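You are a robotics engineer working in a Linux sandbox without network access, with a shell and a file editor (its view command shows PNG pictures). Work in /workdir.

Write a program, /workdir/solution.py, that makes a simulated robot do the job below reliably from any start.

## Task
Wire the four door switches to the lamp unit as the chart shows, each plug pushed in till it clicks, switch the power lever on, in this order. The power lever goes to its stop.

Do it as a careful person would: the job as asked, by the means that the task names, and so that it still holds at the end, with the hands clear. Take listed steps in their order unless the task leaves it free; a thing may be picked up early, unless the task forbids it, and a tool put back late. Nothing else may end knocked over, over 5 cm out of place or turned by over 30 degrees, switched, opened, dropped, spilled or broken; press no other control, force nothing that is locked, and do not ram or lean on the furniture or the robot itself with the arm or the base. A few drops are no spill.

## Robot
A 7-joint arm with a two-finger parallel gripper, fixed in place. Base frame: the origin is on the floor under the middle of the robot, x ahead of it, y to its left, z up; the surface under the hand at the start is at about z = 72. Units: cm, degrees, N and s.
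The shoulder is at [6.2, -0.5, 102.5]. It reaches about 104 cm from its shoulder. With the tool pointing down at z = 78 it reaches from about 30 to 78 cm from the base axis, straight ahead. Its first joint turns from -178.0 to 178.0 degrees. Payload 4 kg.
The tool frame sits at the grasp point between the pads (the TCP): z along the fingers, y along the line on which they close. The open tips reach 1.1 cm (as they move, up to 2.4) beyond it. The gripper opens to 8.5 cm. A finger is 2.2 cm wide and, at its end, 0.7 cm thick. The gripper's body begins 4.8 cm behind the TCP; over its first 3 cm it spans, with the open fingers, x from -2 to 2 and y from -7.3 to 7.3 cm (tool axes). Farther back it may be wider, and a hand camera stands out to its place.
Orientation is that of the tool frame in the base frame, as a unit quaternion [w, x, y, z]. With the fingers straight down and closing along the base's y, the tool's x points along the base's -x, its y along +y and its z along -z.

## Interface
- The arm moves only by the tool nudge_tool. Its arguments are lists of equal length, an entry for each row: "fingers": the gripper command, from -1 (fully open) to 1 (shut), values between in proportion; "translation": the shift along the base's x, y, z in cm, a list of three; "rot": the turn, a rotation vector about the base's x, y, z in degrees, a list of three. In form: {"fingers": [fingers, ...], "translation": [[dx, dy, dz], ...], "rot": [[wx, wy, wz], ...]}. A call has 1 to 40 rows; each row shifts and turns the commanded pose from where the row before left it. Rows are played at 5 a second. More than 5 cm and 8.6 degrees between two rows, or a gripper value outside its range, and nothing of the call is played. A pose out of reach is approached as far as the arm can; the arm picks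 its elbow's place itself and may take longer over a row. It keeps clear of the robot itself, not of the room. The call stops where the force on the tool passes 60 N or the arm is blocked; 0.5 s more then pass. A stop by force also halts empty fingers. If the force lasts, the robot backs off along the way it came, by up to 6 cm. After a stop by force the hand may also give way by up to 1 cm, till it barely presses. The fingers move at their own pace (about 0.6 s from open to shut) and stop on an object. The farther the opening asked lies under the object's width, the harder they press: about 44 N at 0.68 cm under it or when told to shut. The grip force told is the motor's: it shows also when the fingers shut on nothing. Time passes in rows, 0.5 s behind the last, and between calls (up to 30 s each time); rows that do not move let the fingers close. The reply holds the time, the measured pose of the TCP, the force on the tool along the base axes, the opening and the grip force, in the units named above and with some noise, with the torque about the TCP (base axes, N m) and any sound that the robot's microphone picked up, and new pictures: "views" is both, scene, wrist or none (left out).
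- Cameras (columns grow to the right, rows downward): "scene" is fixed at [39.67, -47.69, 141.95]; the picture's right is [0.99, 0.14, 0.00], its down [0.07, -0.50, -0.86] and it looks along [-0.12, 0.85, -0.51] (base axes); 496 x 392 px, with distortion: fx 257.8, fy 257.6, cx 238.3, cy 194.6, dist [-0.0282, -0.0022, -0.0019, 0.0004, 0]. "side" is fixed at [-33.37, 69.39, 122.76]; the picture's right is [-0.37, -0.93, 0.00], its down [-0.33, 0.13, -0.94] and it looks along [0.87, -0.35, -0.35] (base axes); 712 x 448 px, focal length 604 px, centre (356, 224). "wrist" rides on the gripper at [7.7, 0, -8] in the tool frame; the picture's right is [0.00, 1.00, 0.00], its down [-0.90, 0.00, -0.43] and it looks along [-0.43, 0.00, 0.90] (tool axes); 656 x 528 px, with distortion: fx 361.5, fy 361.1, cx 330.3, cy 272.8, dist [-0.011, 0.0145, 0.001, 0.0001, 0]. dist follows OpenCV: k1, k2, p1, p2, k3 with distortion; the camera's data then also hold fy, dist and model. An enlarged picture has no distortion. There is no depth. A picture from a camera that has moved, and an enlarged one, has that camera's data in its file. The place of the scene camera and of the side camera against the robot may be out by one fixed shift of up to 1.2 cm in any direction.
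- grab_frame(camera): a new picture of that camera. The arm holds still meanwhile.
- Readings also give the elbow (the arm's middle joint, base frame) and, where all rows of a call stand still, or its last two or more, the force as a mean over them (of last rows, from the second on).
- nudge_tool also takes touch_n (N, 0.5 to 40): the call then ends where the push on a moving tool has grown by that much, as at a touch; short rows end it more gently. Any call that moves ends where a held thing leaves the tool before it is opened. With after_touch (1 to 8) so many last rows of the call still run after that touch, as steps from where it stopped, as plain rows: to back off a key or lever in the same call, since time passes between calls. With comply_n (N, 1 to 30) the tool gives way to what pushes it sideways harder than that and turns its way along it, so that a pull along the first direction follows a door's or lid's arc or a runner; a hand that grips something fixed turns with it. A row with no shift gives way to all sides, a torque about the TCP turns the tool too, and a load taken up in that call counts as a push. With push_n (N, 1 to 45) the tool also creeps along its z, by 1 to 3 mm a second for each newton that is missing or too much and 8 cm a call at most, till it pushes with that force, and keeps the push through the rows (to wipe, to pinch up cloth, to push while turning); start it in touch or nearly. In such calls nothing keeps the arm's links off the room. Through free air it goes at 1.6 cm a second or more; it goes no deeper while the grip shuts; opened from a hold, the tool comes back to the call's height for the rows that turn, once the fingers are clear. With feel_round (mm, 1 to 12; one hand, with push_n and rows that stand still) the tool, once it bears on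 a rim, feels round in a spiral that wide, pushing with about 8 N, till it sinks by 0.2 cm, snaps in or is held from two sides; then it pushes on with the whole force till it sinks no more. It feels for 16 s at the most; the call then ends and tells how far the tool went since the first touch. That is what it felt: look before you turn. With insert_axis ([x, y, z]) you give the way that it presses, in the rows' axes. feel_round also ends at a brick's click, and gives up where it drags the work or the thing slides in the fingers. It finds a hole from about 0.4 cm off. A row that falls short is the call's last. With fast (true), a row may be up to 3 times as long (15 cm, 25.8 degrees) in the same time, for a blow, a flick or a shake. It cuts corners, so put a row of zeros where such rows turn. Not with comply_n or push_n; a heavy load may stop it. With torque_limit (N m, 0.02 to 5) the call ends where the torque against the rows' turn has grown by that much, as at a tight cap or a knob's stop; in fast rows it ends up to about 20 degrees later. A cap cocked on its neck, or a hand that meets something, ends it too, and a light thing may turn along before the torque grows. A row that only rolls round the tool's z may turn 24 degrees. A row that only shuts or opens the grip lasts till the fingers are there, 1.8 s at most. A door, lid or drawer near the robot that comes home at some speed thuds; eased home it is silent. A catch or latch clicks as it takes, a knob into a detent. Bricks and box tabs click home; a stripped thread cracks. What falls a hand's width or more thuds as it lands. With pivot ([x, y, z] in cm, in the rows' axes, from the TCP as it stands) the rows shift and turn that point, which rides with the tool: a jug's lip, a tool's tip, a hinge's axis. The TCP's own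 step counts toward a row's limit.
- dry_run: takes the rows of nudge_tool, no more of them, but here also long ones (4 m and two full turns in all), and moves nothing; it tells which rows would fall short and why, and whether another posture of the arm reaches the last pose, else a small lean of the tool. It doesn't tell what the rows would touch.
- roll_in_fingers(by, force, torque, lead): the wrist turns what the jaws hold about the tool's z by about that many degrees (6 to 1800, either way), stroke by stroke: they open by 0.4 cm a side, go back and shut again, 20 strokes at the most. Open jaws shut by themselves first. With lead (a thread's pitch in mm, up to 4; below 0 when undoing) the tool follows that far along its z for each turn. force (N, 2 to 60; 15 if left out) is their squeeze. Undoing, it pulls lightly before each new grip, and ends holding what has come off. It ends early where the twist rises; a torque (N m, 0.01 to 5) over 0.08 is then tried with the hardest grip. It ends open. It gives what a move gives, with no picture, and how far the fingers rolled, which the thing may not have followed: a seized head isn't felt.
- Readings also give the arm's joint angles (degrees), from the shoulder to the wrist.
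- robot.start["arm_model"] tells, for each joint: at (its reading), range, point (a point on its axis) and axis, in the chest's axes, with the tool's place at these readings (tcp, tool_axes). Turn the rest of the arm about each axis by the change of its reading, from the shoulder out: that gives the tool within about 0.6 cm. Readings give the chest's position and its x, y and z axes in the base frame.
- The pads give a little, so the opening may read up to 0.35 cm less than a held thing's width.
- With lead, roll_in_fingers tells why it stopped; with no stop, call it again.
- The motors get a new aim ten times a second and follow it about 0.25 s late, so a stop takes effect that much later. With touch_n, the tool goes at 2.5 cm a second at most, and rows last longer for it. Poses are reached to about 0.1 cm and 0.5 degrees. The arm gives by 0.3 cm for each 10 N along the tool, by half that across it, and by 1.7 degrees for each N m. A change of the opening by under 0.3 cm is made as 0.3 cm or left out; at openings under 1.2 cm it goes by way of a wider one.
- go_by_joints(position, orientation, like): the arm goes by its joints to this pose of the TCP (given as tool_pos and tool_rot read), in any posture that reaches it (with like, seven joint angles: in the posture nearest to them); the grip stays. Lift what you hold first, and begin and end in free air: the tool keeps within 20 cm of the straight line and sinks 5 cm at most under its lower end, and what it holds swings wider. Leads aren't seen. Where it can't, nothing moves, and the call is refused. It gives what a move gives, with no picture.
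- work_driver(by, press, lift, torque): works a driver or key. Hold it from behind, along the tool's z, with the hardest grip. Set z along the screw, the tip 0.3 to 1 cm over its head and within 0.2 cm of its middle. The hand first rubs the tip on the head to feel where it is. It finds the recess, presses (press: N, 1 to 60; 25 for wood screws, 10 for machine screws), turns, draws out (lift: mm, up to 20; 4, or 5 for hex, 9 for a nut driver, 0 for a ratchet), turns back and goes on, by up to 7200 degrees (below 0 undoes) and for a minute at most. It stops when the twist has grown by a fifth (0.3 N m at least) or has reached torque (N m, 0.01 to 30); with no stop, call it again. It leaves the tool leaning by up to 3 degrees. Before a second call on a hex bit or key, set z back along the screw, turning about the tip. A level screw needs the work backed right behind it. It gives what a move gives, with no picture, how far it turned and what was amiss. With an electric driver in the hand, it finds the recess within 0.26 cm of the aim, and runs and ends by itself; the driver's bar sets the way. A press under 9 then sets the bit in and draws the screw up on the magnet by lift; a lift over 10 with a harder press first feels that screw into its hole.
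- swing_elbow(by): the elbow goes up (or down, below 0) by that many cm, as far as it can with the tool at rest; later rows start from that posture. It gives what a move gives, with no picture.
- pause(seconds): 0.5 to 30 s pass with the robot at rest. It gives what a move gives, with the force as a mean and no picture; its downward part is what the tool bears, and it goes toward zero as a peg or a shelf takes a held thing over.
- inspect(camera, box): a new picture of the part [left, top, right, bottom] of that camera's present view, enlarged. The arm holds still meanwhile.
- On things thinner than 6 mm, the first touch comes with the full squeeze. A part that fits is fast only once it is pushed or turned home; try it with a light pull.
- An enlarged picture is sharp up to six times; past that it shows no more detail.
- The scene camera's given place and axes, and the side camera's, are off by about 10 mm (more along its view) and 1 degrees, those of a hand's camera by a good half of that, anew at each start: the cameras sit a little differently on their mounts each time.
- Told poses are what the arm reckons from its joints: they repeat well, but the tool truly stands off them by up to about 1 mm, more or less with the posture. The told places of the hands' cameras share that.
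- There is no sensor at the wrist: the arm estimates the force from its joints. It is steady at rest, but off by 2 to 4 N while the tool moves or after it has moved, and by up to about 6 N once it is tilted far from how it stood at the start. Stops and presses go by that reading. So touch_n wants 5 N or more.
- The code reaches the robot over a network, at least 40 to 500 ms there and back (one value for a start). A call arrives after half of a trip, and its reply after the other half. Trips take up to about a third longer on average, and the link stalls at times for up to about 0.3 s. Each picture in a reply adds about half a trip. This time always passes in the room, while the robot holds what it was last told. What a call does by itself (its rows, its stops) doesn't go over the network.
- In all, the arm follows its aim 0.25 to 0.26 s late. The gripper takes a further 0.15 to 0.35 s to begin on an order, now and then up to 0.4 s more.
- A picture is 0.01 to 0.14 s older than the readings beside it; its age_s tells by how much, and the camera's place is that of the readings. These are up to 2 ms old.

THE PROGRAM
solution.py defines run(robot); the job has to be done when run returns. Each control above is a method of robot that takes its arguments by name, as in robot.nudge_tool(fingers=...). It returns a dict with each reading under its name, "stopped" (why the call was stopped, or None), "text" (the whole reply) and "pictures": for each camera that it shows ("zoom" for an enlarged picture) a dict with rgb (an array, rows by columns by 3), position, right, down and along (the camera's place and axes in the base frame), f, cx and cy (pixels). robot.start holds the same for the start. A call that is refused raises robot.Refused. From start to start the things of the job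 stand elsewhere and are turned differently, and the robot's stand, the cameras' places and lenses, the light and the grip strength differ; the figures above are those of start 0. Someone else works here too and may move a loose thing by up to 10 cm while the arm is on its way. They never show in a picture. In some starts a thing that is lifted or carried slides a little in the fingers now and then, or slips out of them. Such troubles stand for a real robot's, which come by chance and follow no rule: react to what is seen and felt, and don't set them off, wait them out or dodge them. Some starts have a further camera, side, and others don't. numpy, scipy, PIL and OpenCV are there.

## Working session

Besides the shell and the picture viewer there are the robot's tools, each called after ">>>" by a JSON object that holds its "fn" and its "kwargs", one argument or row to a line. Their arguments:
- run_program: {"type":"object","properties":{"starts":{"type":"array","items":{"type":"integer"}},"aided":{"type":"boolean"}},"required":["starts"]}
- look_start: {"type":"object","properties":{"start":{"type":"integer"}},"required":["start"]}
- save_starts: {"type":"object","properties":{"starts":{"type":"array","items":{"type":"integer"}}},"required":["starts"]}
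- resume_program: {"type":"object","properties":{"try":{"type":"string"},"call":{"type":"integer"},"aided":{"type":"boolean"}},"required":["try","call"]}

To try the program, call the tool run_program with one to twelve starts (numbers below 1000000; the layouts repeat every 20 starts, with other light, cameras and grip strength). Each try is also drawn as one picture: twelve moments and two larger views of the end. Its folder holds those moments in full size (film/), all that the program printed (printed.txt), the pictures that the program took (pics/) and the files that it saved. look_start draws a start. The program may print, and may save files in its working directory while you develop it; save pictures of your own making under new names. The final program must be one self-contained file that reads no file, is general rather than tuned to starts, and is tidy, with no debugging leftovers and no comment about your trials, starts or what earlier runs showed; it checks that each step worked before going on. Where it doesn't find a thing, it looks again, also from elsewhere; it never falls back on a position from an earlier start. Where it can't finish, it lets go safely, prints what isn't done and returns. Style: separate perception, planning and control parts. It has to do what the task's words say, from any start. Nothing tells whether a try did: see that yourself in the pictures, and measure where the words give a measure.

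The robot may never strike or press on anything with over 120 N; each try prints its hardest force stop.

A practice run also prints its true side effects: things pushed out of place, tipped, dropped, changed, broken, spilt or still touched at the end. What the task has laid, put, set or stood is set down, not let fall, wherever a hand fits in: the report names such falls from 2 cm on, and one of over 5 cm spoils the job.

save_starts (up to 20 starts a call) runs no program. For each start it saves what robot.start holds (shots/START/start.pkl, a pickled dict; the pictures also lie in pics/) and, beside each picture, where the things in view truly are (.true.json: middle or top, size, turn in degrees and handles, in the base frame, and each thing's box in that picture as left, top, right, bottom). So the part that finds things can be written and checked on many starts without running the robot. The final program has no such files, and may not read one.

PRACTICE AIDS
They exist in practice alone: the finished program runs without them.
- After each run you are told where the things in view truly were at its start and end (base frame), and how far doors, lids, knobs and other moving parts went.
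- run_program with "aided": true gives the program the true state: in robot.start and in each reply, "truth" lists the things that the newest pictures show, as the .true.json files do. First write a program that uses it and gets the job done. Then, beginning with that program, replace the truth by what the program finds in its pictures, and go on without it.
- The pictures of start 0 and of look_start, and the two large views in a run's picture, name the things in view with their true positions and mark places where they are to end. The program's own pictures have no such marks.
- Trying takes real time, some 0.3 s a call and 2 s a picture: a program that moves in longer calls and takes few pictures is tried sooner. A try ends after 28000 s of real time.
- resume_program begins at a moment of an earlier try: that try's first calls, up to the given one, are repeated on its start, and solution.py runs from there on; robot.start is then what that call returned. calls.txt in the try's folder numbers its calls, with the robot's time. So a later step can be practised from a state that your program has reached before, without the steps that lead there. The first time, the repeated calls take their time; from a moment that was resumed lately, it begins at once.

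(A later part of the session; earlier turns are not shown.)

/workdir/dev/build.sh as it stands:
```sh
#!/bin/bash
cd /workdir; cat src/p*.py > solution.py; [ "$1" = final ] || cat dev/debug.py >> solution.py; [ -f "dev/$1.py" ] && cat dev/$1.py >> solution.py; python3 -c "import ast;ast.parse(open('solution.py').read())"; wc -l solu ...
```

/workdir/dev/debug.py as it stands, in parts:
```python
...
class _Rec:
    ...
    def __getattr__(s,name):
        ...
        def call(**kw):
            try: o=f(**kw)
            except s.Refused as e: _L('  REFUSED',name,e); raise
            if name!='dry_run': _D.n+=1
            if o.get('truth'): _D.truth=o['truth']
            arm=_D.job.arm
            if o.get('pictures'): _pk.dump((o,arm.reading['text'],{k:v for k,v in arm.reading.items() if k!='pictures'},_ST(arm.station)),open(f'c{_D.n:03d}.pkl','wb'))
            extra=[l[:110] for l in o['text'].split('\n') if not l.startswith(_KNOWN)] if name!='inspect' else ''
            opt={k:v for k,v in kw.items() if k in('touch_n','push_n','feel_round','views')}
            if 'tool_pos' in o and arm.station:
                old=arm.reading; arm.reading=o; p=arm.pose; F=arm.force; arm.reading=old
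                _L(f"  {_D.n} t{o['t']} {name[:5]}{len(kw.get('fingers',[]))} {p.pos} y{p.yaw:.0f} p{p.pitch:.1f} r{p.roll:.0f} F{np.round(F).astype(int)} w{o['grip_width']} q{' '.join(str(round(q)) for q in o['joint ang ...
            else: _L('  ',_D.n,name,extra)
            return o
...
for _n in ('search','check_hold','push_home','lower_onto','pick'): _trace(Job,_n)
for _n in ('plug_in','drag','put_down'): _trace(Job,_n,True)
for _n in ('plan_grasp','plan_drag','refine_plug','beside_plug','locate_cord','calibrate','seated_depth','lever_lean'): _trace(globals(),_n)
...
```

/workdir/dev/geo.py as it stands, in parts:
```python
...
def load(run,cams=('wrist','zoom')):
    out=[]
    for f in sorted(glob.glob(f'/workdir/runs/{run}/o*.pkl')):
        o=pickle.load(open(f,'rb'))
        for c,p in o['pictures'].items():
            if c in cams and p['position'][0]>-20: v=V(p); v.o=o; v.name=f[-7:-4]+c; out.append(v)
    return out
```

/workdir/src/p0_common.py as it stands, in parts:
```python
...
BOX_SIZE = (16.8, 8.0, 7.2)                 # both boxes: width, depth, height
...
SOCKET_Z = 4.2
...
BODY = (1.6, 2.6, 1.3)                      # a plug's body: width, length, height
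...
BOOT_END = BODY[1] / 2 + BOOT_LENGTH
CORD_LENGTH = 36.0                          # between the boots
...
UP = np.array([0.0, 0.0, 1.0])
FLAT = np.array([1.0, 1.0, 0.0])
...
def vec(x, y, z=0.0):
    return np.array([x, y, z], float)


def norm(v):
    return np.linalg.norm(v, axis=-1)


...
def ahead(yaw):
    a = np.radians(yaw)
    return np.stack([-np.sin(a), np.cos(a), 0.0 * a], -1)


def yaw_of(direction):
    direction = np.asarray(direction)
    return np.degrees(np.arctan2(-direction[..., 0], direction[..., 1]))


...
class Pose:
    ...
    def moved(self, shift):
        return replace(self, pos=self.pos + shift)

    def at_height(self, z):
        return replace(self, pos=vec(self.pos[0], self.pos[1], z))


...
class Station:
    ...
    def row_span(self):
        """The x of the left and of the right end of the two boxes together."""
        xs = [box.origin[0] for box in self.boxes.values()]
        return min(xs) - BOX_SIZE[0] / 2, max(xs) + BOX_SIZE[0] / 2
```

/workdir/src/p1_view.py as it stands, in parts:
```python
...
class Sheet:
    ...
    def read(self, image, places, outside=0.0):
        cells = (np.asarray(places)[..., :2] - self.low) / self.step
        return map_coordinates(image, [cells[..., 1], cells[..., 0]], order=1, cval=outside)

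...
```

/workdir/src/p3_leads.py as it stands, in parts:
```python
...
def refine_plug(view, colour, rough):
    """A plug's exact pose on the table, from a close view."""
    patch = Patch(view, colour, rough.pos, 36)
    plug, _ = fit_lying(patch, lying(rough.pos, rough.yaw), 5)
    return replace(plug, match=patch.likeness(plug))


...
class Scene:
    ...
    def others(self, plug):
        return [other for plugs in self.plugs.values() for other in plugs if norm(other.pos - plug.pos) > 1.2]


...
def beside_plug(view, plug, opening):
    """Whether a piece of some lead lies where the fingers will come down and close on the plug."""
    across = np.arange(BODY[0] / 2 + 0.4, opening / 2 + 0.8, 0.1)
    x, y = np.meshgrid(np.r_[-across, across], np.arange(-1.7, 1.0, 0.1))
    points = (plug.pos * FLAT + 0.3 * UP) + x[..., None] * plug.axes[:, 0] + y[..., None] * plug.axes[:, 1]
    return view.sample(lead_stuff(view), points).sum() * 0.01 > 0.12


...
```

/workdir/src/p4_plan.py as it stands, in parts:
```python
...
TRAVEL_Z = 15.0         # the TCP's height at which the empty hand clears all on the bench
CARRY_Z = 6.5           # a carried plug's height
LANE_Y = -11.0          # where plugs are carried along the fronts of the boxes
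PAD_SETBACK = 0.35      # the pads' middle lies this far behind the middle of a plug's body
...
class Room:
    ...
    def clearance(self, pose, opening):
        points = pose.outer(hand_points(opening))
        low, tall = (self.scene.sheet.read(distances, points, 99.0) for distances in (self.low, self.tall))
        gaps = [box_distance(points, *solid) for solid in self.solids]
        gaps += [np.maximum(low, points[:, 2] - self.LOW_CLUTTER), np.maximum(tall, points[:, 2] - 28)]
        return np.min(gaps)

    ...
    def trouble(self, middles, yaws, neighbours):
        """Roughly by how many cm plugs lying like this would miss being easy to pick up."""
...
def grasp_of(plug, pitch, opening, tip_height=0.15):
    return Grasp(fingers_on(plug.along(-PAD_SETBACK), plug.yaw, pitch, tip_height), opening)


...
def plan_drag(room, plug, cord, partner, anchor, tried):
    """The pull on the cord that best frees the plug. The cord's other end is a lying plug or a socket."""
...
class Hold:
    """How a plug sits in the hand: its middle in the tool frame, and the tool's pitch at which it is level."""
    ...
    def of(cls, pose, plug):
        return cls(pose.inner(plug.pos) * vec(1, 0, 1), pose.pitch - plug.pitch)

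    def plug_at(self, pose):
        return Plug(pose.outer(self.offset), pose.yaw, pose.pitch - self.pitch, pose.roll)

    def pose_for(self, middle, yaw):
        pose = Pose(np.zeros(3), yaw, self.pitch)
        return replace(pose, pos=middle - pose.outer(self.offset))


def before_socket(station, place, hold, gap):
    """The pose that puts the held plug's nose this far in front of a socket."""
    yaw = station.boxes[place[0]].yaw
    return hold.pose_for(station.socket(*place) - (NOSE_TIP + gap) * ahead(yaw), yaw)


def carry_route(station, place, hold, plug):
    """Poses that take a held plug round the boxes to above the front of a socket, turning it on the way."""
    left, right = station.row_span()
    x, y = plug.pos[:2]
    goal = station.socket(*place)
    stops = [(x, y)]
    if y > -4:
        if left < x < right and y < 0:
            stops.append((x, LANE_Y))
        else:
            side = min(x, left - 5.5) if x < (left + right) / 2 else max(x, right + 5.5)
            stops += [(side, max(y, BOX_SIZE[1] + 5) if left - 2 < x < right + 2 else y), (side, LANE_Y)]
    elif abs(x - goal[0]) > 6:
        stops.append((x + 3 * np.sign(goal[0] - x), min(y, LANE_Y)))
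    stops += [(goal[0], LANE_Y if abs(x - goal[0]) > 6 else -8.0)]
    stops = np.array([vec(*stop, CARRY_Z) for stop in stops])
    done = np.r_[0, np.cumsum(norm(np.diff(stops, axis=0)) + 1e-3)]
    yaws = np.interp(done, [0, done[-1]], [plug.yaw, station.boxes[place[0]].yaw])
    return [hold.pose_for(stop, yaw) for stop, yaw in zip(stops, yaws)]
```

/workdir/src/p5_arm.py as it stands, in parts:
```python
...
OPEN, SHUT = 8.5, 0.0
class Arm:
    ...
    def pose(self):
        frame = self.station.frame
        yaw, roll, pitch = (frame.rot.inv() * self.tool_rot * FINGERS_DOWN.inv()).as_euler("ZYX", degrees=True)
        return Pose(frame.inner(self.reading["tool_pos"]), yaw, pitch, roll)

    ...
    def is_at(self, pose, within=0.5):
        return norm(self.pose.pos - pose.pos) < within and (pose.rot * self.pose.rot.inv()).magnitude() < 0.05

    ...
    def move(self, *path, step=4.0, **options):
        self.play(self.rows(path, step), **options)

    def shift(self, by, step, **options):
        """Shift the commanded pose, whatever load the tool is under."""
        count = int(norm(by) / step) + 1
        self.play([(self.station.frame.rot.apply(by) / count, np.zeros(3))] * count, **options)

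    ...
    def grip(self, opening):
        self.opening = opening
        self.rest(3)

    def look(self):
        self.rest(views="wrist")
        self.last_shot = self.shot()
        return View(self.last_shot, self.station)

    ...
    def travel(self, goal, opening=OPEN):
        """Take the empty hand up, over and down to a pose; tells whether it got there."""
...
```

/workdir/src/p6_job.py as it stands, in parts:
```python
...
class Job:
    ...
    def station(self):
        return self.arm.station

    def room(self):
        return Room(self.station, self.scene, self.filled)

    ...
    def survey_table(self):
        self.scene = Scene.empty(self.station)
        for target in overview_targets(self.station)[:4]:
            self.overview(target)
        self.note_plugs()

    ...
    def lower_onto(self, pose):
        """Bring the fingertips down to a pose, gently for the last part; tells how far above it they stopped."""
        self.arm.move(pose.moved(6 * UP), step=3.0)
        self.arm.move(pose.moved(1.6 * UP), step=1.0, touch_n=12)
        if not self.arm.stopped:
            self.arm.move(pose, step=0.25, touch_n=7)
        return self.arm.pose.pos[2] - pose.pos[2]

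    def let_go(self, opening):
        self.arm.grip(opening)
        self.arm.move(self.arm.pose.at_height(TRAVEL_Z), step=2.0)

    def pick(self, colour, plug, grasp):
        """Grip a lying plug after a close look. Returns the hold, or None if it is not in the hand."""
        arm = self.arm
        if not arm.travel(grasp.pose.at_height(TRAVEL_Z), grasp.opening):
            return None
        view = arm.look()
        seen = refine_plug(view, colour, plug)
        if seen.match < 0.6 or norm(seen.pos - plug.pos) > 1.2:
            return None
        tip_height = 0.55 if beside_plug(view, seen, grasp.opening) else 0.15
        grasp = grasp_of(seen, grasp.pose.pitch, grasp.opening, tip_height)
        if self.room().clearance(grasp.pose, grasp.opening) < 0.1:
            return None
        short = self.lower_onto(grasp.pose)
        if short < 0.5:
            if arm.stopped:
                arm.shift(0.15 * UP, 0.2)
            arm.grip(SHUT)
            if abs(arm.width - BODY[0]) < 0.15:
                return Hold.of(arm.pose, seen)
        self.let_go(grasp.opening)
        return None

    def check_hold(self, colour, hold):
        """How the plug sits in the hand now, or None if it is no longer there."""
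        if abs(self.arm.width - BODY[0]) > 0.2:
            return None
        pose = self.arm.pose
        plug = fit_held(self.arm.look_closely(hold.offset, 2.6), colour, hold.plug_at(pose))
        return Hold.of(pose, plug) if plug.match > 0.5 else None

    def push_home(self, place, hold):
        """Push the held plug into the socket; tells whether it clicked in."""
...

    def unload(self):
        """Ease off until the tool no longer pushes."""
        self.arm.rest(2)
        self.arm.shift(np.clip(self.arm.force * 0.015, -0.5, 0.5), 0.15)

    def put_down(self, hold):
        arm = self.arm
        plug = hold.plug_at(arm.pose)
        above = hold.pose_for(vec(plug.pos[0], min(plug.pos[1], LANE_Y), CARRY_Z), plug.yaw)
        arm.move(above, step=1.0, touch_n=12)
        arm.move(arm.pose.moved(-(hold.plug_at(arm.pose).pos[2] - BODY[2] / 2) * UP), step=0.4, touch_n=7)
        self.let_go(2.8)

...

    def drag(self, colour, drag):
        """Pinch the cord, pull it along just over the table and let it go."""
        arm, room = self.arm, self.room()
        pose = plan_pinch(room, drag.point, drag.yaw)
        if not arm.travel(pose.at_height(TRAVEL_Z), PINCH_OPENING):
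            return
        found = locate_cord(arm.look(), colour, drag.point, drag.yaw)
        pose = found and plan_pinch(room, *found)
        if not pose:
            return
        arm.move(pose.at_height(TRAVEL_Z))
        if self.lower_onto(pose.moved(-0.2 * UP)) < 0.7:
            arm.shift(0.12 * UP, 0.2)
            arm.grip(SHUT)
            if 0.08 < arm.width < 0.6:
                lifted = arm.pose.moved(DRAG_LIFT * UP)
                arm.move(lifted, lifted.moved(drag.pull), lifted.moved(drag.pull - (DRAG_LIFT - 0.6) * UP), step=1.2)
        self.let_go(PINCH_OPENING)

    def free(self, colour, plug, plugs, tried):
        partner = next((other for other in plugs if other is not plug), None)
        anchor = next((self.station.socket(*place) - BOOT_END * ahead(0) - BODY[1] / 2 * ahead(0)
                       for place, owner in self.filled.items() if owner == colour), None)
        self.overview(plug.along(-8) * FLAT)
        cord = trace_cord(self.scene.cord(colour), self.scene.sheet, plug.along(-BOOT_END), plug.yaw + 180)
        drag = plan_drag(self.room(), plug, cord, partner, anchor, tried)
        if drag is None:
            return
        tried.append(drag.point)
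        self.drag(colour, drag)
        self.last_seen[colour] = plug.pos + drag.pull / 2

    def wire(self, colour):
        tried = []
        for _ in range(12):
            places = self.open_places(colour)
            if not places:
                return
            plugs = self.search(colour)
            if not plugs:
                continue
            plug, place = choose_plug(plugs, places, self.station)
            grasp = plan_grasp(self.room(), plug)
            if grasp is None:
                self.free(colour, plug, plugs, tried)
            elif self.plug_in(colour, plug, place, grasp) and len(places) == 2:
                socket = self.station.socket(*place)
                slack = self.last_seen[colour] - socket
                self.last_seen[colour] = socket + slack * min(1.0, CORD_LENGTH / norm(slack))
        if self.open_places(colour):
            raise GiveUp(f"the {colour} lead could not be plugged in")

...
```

```bash
cd /workdir; cut -c1-250 runs/013_start26/log.txt
```

```text
  1 t142.4 nudge1 [  0.06 -16.88  15.1 ] y-112 p10.3 r0 F[0 0 0] w2.99 q34 24 -23 117 -156 -49 -140 {'views': 'wrist'} 
= refine_plug Plug([  1.04 -17.23   0.65] y-111 p0.0 m0.92) | true w[-19.55 -10.87   0.8 ] -3/76h2.2 w[  2.05 -17.66   0.8 ] 56/90h1.6
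  2 t143.6 nudge2 [  0.23 -17.     9.38] y-111 p9.8 r-0 F[-1  0  0] w2.99 q37 31 -19 121 -150 -39 -146  
  3 t145.9 nudge5 [  0.27 -16.9    5.03] y-111 p9.8 r-0 F[-1  0  0] w2.99 q40 37 -15 123 -145 -31 -150 {'touch_n': 12} 
  4 t147.9 nudge7 [  0.28 -16.85   3.38] y-111 p10.3 r-0 F[-1 -1  0] w2.99 q42 39 -13 123 -143 -29 -153 {'touch_n': 7} 
= lower_onto -0.03 
  5 t149.5 nudge3 [  0.29 -16.86   3.38] y-111 p10.3 r-0 F[-1 -1  0] w1.32 q42 39 -13 123 -143 -29 -153  
  6 t153.2 nudge15 [ -3.29 -11.84   5.62] y-20 p10.3 r-0 F[1 1 0] w1.32 q30 38 -30 126 -113 -25 -91  
  7 t153.9 nudge1 [ -3.29 -11.82   5.6 ] y-20 p10.3 r-0 F[1 1 0] w1.32 q30 38 -30 126 -114 -25 -92 {'views': 'wrist'} 
 w[-19.48 -10.8    0.8 ] -3/75h2.2 w[ -3.03 -11.15   3.  ] -26/90h1.7
   7 dry_run ['every row is in reach']
{'stopped': None, 'text': 'every row is in reach', 'every row is in reach': '', 'truth': [{'name': 'green test lead', 'centre': [60.1, 26.0, 72.2], 'corners': [[53.1, 23.7, 72.2], [54.7, 21.1, 72.2], [69.1, 30.0, 72.6], [69.2, 30.5, 72.6]], 'top_z': 
  8 t156.5 nudge9 [ -1.24 -12.52   4.67] y-20 p10.4 r52 F[ 1  2 -2] w1.32 q-3 56 -11 130 -86 43 -76  
  9 t157.3 nudge1 [ -1.33 -12.52   4.68] y-20 p10.4 r52 F[ 1  2 -1] w1.32 q-3 56 -11 130 -86 43 -76 {'views': 'wrist'} 
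 w[-19.49 -10.8    0.8 ] -4/74h2.3 w[ -2.56 -10.05   3.  ] 160/90h2.0
  10 t160.0 nudge10 [ -1.38 -12.45   2.67] y-20 p10.5 r52 F[1 3 1] w1.32 q-2 60 -11 129 -88 43 -73 {'touch_n': 6} ['stopped in row 10: the force on the tool changed by as much as was asked; the commanded pose now lies on the r']
  11 t160.8 nudge1 [ -1.38 -12.45   2.67] y-20 p10.5 r52 F[0 3 1] w1.32 q-2 60 -11 129 -88 43 -73 {'views': 'wrist'} 
 w[-19.49 -10.8    0.8 ] -4/74h2.3 w[ -2.56 -10.05   1.  ] 160/90h2.0
  12 t162.2 nudge4 [ -1.4  -12.47   3.05] y-20 p10.0 r52 F[0 2 0] w2.0 q-2 59 -11 129 -88 43 -74  
  13 t163.3 nudge2 [ -1.42 -12.45   3.05] y-20 p10.0 r52 F[0 2 0] w2.0 q-2 59 -11 129 -88 43 -74  
  14 t164.1 nudge1 [ -1.42 -12.45   3.05] y-20 p10.0 r52 F[0 2 0] w2.0 q-2 59 -11 129 -88 43 -74 {'views': 'wrist'} 
 w[-19.49 -10.8    0.8 ] -4/74h2.3 w[ -2.25 -10.17   1.  ] 150/90h2.1
  15 t165.9 nudge6 [  1.28 -14.21   5.51] y-20 p9.9 r52 F[0 2 1] w2.0 q-6 54 -8 129 -78 46 -81  
  16 t166.7 nudge1 [  1.25 -14.18   5.5 ] y-20 p10.0 r52 F[0 1 1] w2.0 q-6 54 -8 129 -78 46 -81 {'views': 'wrist'} 
 w[-19.49 -10.8    0.8 ] -4/74h2.3 w[ -2.03 -10.24   1.  ] 149/90h2.1
  17 t169.2 nudge8 [  1.23 -14.13  13.48] y-20 p10.1 r0 F[0 1 1] w1.96 q78 23 44 128 -31 28 -167  
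  18 t170.0 nudge1 [  1.27 -14.12  13.47] y-20 p10.0 r0 F[0 0 1] w2.0 q78 23 44 128 -31 28 -167 {'views': 'wrist'} 
 w[-19.49 -10.8    0.8 ] -4/74h2.3 w[ -2.03 -10.24   1.  ] 149/90h2.1
  19 t171.0 nudge1 [  1.24 -14.25  15.01] y-20 p10.1 r0 F[0 0 0] w2.0 q84 22 50 127 -29 31 -168  
  20 t172.6 nudge5 [  4.44 -10.75  23.52] y0 p-10.1 r0 F[0 1 0] w8.51 q68 29 45 94 -17 75 -154  
  21 t173.3 nudge1 [  4.44 -10.74  23.52] y0 p-10.1 r0 F[0 2 0] w8.51 q68 29 45 94 -18 75 -154 {'views': 'wrist'} 
= search [Plug([ -2.84 -11.28   0.65] y-32 p0.0 m0.98), Plug([-20.09 -10.68   0.65] y-12 p0.0 m0.76)] | true w[-19.49 -10.8    0.8 ] -4/74h2.3 w[ -2.03 -10.24   1.  ] 149/90h2.1
= plan_grasp Grasp(Pose([ -3.22 -11.89   2.71] y-32 p10) o3.0) 
> plug_in  white Plug([ -2.84 -11.28   0.65] y-32 p0.0 m0.98) [lamp, 0] Grasp(Pose([ -3.22 -11.89   2.71] y-32 p10) o3.0)
  22 t176.2 nudge7 [ -3.27 -11.89  15.  ] y-32 p10.0 r0 F[-1  0  0] w3.04 q102 34 69 122 -43 43 -175  
  23 t177.0 nudge1 [ -3.24 -11.89  15.  ] y-32 p10.0 r0 F[-1  0  0] w3.04 q102 34 69 122 -43 43 -175 {'views': 'wrist'} 
= refine_plug Plug([ -2.62 -11.21   0.65] y-33 p0.0 m0.98) | true w[-19.49 -10.8    0.8 ] -4/74h2.3 w[ -2.03 -10.24   1.  ] 149/90h2.1
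= beside_plug False 
  24 t178.4 nudge3 [ -2.95 -11.87   8.69] y-33 p10.0 r-0 F[-1  1 -1] w3.04 q97 44 64 125 -60 38 -161  
  25 t180.8 nudge5 [ -3.04 -11.82   4.26] y-33 p9.8 r0 F[ 0 -1  1] w3.04 q91 48 55 127 -71 33 -152 {'touch_n': 12} 
  26 t182.8 nudge7 [ -2.97 -11.75   2.79] y-33 p10.2 r0 F[ 0  0 -1] w3.04 q89 49 52 127 -77 31 -148 {'touch_n': 7} 
= lower_onto 0.08 
  27 t184.3 nudge3 [ -2.98 -11.74   2.81] y-33 p10.3 r0 F[ 0  0 -1] w1.32 q89 49 52 127 -77 31 -148  
  28 t186.1 nudge3 [ -2.97 -11.75   2.81] y-33 p10.3 r0 F[ 0  0 -1] w2.99 q89 49 52 127 -77 31 -148  
  29 t188.1 nudge7 [ -3.07 -11.76  14.96] y-33 p10.2 r0 F[ 0  0 -2] w2.99 q105 41 79 122 -51 49 -166  
= pick None | true w[-19.49 -10.8    0.8 ] -4/75h2.2 w[  0.08 -10.91   1.  ] 133/90h1.9
= plug_in False | true w[-19.49 -10.8    0.8 ] -4/75h2.2 w[  0.08 -10.91   1.  ] 133/90h1.9
  30 t188.9 nudge1 [ -3.07 -11.73  14.91] y-32 p10.2 r0 F[ 0  1 -2] w2.99 q105 41 78 122 -51 49 -166 {'views': 'wrist'} 
 w[-19.49 -10.8    0.8 ] -4/75h2.2 w[  0.08 -10.91   1.  ] 133/90h1.9
```

```bash
cd /workdir; cat > dev/pics.py <<'E'
import pickle,cv2,numpy as np,sys
run=sys.argv[1]; ns=[int(a) for a in sys.argv[2:]]; ims=[]
for n in ns:
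    o=pickle.load(open(f'/workdir/runs/{run}/c{n:03d}.pkl','rb'))[0]; p=o['pictures']; im=cv2.resize((p.get('wrist') or p.get('zoom'))['rgb'][...,::-1].copy(),(492,396),interpolation=cv2.INTER_AREA)
    cv2.putText(im,str(n),(5,20),0,.7,(0,0,255),2); ims.append(im)
k=3 if len(ims)>4 else 2
while len(ims)%k: ims.append(ims[0]*0)
cv2.imwrite('/tmp/a.png',np.vstack([np.hstack(ims[i:i+k]) for i in range(0,len(ims),k)]))
E
python3 dev/pics.py 013_start26 7 11 16 18 21 30
```

```text
(no output)
```

View /tmp/a.png

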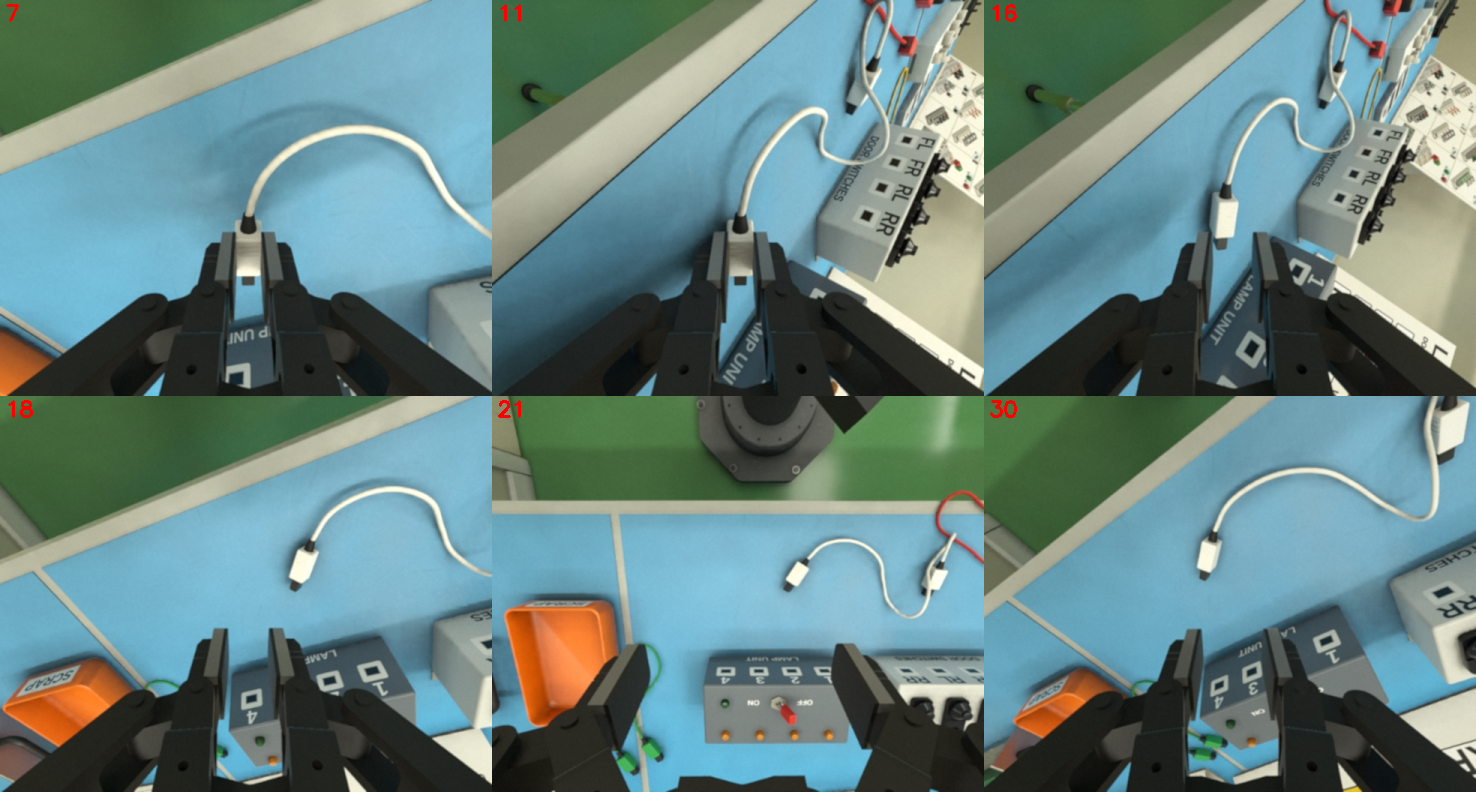

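```bash
cd /workdir; python3 - <<'E'
s=open('src/p4_plan.py').read()
i=s.index("def carry_route(")
s=s[:i]+'''def way_round(station, start, goal):
    """Points on the table that lead from start round the boxes to a goal in front of them."""
    left, right = station.row_span()
    x, y = start[:2]
    stops = [(x, y)]
    if y > -4 and not (left < x < right and y < 0):
        side = min(x, left - 5.0) if x < (left + right) / 2 else max(x, right + 5.0)
        stops += [(side, max(y, BOX_SIZE[1] + 5) if left - 2 < x < right + 2 else min(y, 12.0)), (side, -7.0)]
    x, y = stops[-1]
    if abs(goal[0] - x) > 8:
        stops.append((x + 4 * np.sign(goal[0] - x), np.clip(y, LANE_Y - 2, LANE_Y)))
    stops = np.array([vec(*stop) for stop in stops] + [goal * FLAT])
    return stops[np.r_[True, norm(np.diff(stops, axis=0)) > 1.0]]


def carry_route(station, hold, plug, goal, goal_yaw):
    """Poses that carry a plug low and never tail first, so that its cord trails flat behind it."""
    stops = way_round(station, plug.pos, goal)
    route, yaw = [hold.pose_for(stops[0] + CARRY_Z * UP, plug.yaw)], plug.yaw
    for start, end in zip(stops, stops[1:]):
        heading = yaw_of(end - start)
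        if abs(heading) > 140:
            heading = abs(heading) * np.sign(start[0] - goal[0])
        if norm(end - start) > 4:
            yaw = np.clip(goal_yaw, heading - 65, heading + 65)
        route += [hold.pose_for(point + CARRY_Z * UP, yaw) for point in (start + 0.15 * (end - start), end)]
    return route + [hold.pose_for(stops[-1] + CARRY_Z * UP, goal_yaw)]


def spot_to_lay(room, plug, anchor):
    """A free place and a yaw for laying a held plug down with its cord drawn out straight."""
    left, right = room.station.row_span()
    spots = np.array([vec(x, y) for x in np.arange(left - 6, right + 7, 2.0) for y in (-8, -10, -12, -14)])
    origin = plug.pos if anchor is None else anchor
    yaws = np.clip(yaw_of(spots - origin), -75, 75)
    stretch = norm((spots - origin) * FLAT)
    cost = 0.3 * np.abs(stretch - (CORD_LENGTH - 4)) + 99 * (stretch > CORD_LENGTH - 3)
    cost += room.trouble(spots[:, :2], yaws, [(other.pos[:2], other.yaw) for other in room.scene.others(plug)])
    return spots[cost.argmin()], yaws[cost.argmin()]


'''
s=s.replace("CARRY_Z = 6.5           # a carried plug's height\nLANE_Y = -11.0 ","CARRY_Z = 3.5           # a carried plug's height\nHURDLE_Z = 6.5          # its height over the cords that hang from the sockets\nLANE_Y = -10.5 ")
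open('src/p4_plan.py','w').write(s)

s=open('src/p6_job.py').read()
i=s.index("    def pick(self"); j=s.index("    def check_hold(")
s=s[:i]+'''    def pick(self, colour, plug, grasp):
        """Grip a lying plug after a close look. Returns the hold, or None if it is not in the hand."""
        arm = self.arm
        if not arm.travel(grasp.pose.at_height(TRAVEL_Z), grasp.opening):
            return None
        view = arm.look()
        seen = refine_plug(view, colour, plug)
        if seen.match < 0.6 or norm(seen.pos - plug.pos) > 1.2:
            return None
        tip_height = 0.55 if beside_plug(view, seen, grasp.opening) else 0.15
        grasp = grasp_of(seen, grasp.pose.pitch, grasp.opening, tip_height)
        if self.room().clearance(grasp.pose, grasp.opening) < 0.1:
            return None
        short = self.lower_onto(grasp.pose)
        if short < 0.5:
            if arm.stopped:
                arm.shift(0.15 * UP, 0.2)
            arm.grip(SHUT)
            if BODY[2] - 0.15 < arm.width < BODY[0] + 0.6:
                return Hold.of(arm.pose, seen)
        self.let_go(grasp.opening)
        return None

'''+s[j:]
i=s.index("    def put_down(self"); j=s.index("    def drag(")
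s=s[:i]+'''    def anchor(self, colour):
        """Where the lead's cord leaves the plug that is already in, or None."""
        return next((self.station.socket(*place) - (BOOT_END + BODY[1] / 2) * ahead(0)
                     for place, owner in self.filled.items() if owner == colour), None)

    def carry(self, hold, goal, yaw):
        """Carry the held plug to a point in front of the boxes; tells whether it came all the way."""
        arm = self.arm
        route = carry_route(self.station, hold, hold.plug_at(arm.pose), goal, yaw)
        arm.move(*route, step=2.0, touch_n=14)
        return arm.is_at(route[-1])

    def put_down(self, colour, hold):
        arm = self.arm
        plug = hold.plug_at(arm.pose)
        if arm.width > 1.0:
            arm.move(arm.pose.moved((BODY[2] / 2 - plug.pos[2]) * UP), step=0.4, touch_n=7)
        self.let_go(3.0)
        self.last_seen[colour] = plug.pos

    def lay_out(self, colour, hold, plug):
        """Draw the cord out straight and lay the plug down, whereupon the cord's twist turns it flat."""
        self.carry(hold, *spot_to_lay(self.room(), plug, self.anchor(colour)))
        self.put_down(colour, hold)

    def plug_in(self, colour, plug, place, grasp):
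        arm, socket = self.arm, self.station.socket(*place)
        hold = self.pick(colour, plug, grasp)
        if hold is None:
            return False
        if abs(arm.width - BODY[0]) > 0.15:
            self.lay_out(colour, hold, plug)
            return False
        first = self.check_hold(colour, hold)
        came = self.carry(hold, vec(socket[0], LANE_Y + 1.5), self.station.boxes[place[0]].yaw)
        second = self.check_hold(colour, hold)
        if not came or first is None or second is None:
            self.put_down(colour, hold)
            return False
        for _ in range(2):
            ready = before_socket(self.station, place, hold, 1.0)
            over = (HURDLE_Z - SOCKET_Z) * UP
            arm.move(arm.pose.at_height(ready.pos[2] + over[2]), ready.moved(over), ready, step=1.0)
            if self.push_home(place, hold):
                self.let_go(2.8)
                self.filled[place] = colour
                return True
            arm.shift(-2.0 * ahead(0), 0.3)
        arm.move(ready.moved(over), ready.moved(over - 4 * ahead(0)), step=1.0)
        self.lay_out(colour, hold, plug)
        return False

'''+s[j:]
s=s.replace('''        anchor = next((self.station.socket(*place) - BOOT_END * ahead(0) - BODY[1] / 2 * ahead(0)
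                       for place, owner in self.filled.items() if owner == colour), None)
        self.overview''','''        self.overview''').replace("plan_drag(self.room(), plug, cord, partner, anchor, tried)","plan_drag(self.room(), plug, cord, partner, self.anchor(colour), tried)")
i=s.index("    def unload("); j=s.index("    def anchor(")
s=s[:i]+s[j:]
s=s.replace("for _ in range(12):\n            places","for _ in range(8):\n            places")
open('src/p6_job.py','w').write(s)
s=open('dev/debug.py').read()
s=s.replace("('plug_in','drag','put_down')","('plug_in','drag','put_down','lay_out','carry')")
s=s.replace("extra=[l[:110] for","extra=[l[:60].replace('the force on the tool changed by as much as','TOUCH') for")
open('dev/debug.py','w').write(s)
E
dev/build.sh
```

```text
1680 solution.py
```

>>> {"fn": "run_program", "kwargs": {
  "starts": [26,21],
  "aided": true
}}

```text
start 26: the program ran to its end; ended at 615 s after 266 calls; force stops 0; side effects: none; picture: runs/014_start26/film.png
truly, at the start (base frame, cm): green test lead middle [60.1, 26.0, 72.2]; green plug middle [65.3, 34.0, 72.6], turned -13.0 degrees; green plug middle [69.7, 33.0, 72.6], turned -13.0 degrees; red test lead middle [12.9, 43.4, 72.2]; red plug middle [8.4, 54.5, 72.6], turned 11.0 degrees; red plug middle [12.9, 55.4, 72.6], turned 11.0 degrees; white test lead middle [30.7, 33.0, 72.2]; white plug middle [37.3, 23.1, 72.6], turned -157.0 degrees; white plug middle [33.1, 21.3, 72.6], turned -157.0 degrees; yellow test lead middle [20.3, 65.4, 72.2]; yellow plug middle [29.9, 72.8, 72.6], turned -71.0 degrees; yellow plug middle [31.4, 68.5, 72.6], turned -71.0 degrees; power lever middle [43.5, 37.4, 81.1], turned to -22.0 degrees (shut -22.0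, open 22.0); round mirror knob middle [5.3, 59.7, 72.8], turned -45.0 degrees
truly, at the end (base frame, cm): green test lead middle [26.6, 41.8, 75.2]; green plug middle [22.1, 54.6, 76.2], turned -45.0 degrees; green plug middle [40.5, 36.3, 76.2], turned -45.0 degrees; red test lead middle [30.0, 36.3, 73.7]; red plug middle [24.9, 51.8, 76.2], turned -45.0 degrees; red plug middle [46.2, 30.6, 76.2], turned -45.0 degrees; white test lead middle [27.7, 43.4, 74.0]; white plug middle [27.8, 49.0, 76.2], turned -45.0 degrees; white plug middle [37.7, 39.1, 76.2], turned -45.0 degrees; yellow test lead middle [28.8, 33.6, 73.7]; yellow plug middle [30.6, 46.2, 76.2], turned -45.0 degrees; yellow plug middle [43.3, 33.4, 76.2], turned -45.0 degrees; power lever middle [44.5, 36.4, 81.1], turned to 22.0 degrees (shut -22.0, open 22.0); wiring chart middle [66.8, 59.9, 85.3], turned -38.0 degrees; scrap tray middle [61.7, 15.7, 74.0], turned -49.0 degrees
truly, parts that move: power lever turns from -22 (shut) to 22 (open) degrees: -22 at the start, -22 to 22 on the way, 22 at the end
white (np.float64(-0.06249999999999998), np.float32(0.7875037))
red (np.float64(-0.02499999999999998), np.float32(0.71522033))
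yellow (np.float64(0.012500000000000018), np.float32(0.6975274))
green (np.float64(0.012500000000000018), np.float32(0.73347896))
white (np.float64(-0.02499999999999998), np.float32(0.8257188))
red (np.float64(0.125), np.float32(0.76326996))
yellow (np.float64(0.05000000000000002), np.float32(0.6848242))
green (np.float64(0.012500000000000018), np.float32(0.6595393))
lean 0.7451215518985775
real 359 cpu 49

start 21: the program ran to its end; ended at 1259 s after 453 calls; force stops 1, the hardest at 60 N; side effects: none; picture: runs/014_start21/film.png
truly, at the start (base frame, cm): green test lead middle [52.1, 29.7, 72.2]; green plug middle [58.7, 40.1, 72.6], turned -56.0 degrees; green plug middle [61.3, 36.3, 72.6], turned -56.0 degrees; red test lead middle [16.5, 39.1, 72.2]; red plug middle [9.2, 48.6, 72.6], turned 27.0 degrees; red plug middle [13.3, 50.7, 72.6], turned 27.0 degrees; white test lead middle [32.2, 28.3, 72.2]; white plug middle [36.5, 17.2, 72.6], turned -170.0 degrees; white plug middle [32.0, 16.4, 72.6], turned -170.0 degrees; yellow test lead middle [16.0, 63.5, 72.2]; yellow plug middle [25.3, 71.3, 72.6], turned -69.0 degrees; yellow plug middle [27.0, 67.0, 72.6], turned -69.0 degrees; power lever middle [40.0, 33.9, 81.1], turned to -22.0 degrees (shut -22.0, open 22.0)
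truly, at the end (base frame, cm): green test lead middle [71.3, 17.6, 72.3]; green plug middle [61.4, 26.8, 72.7], turned 31.0 degrees; green plug middle [65.9, 24.7, 72.7], turned 27.0 degrees; red test lead middle [26.6, 28.5, 73.0]; red plug middle [19.0, 44.4, 72.6], turned -4.0 degrees; red plug middle [42.6, 27.1, 76.2], turned -46.0 degrees; white test lead middle [32.4, 31.8, 74.3]; white plug middle [24.2, 45.3, 76.2], turned -42.0 degrees; white plug middle [36.1, 32.5, 72.8], turned 13.0 degrees; yellow test lead middle [28.3, 29.0, 74.5]; yellow plug middle [27.1, 42.6, 76.2], turned -45.0 degrees; yellow plug middle [39.8, 29.9, 76.2], turned -45.0 degrees; power lever middle [40.0, 33.9, 81.1], turned to -22.0 degrees (shut -22.0, open 22.0); scrap tray middle [58.5, 11.4, 74.0], turned -57.0 degrees; brass thumb nut middle [72.6, 0.9, 76.5], turned -45.0 degrees; leaflet middle [93.6, 22.2, 85.3], turned -45.0 degrees
truly, parts that move: power lever turns from -22 (shut) to 22 (open) degrees: -22 at the start, -22 to -22 on the way, -22 at the end
Not done: the green lead could not be plugged in
real 697 cpu 77
```

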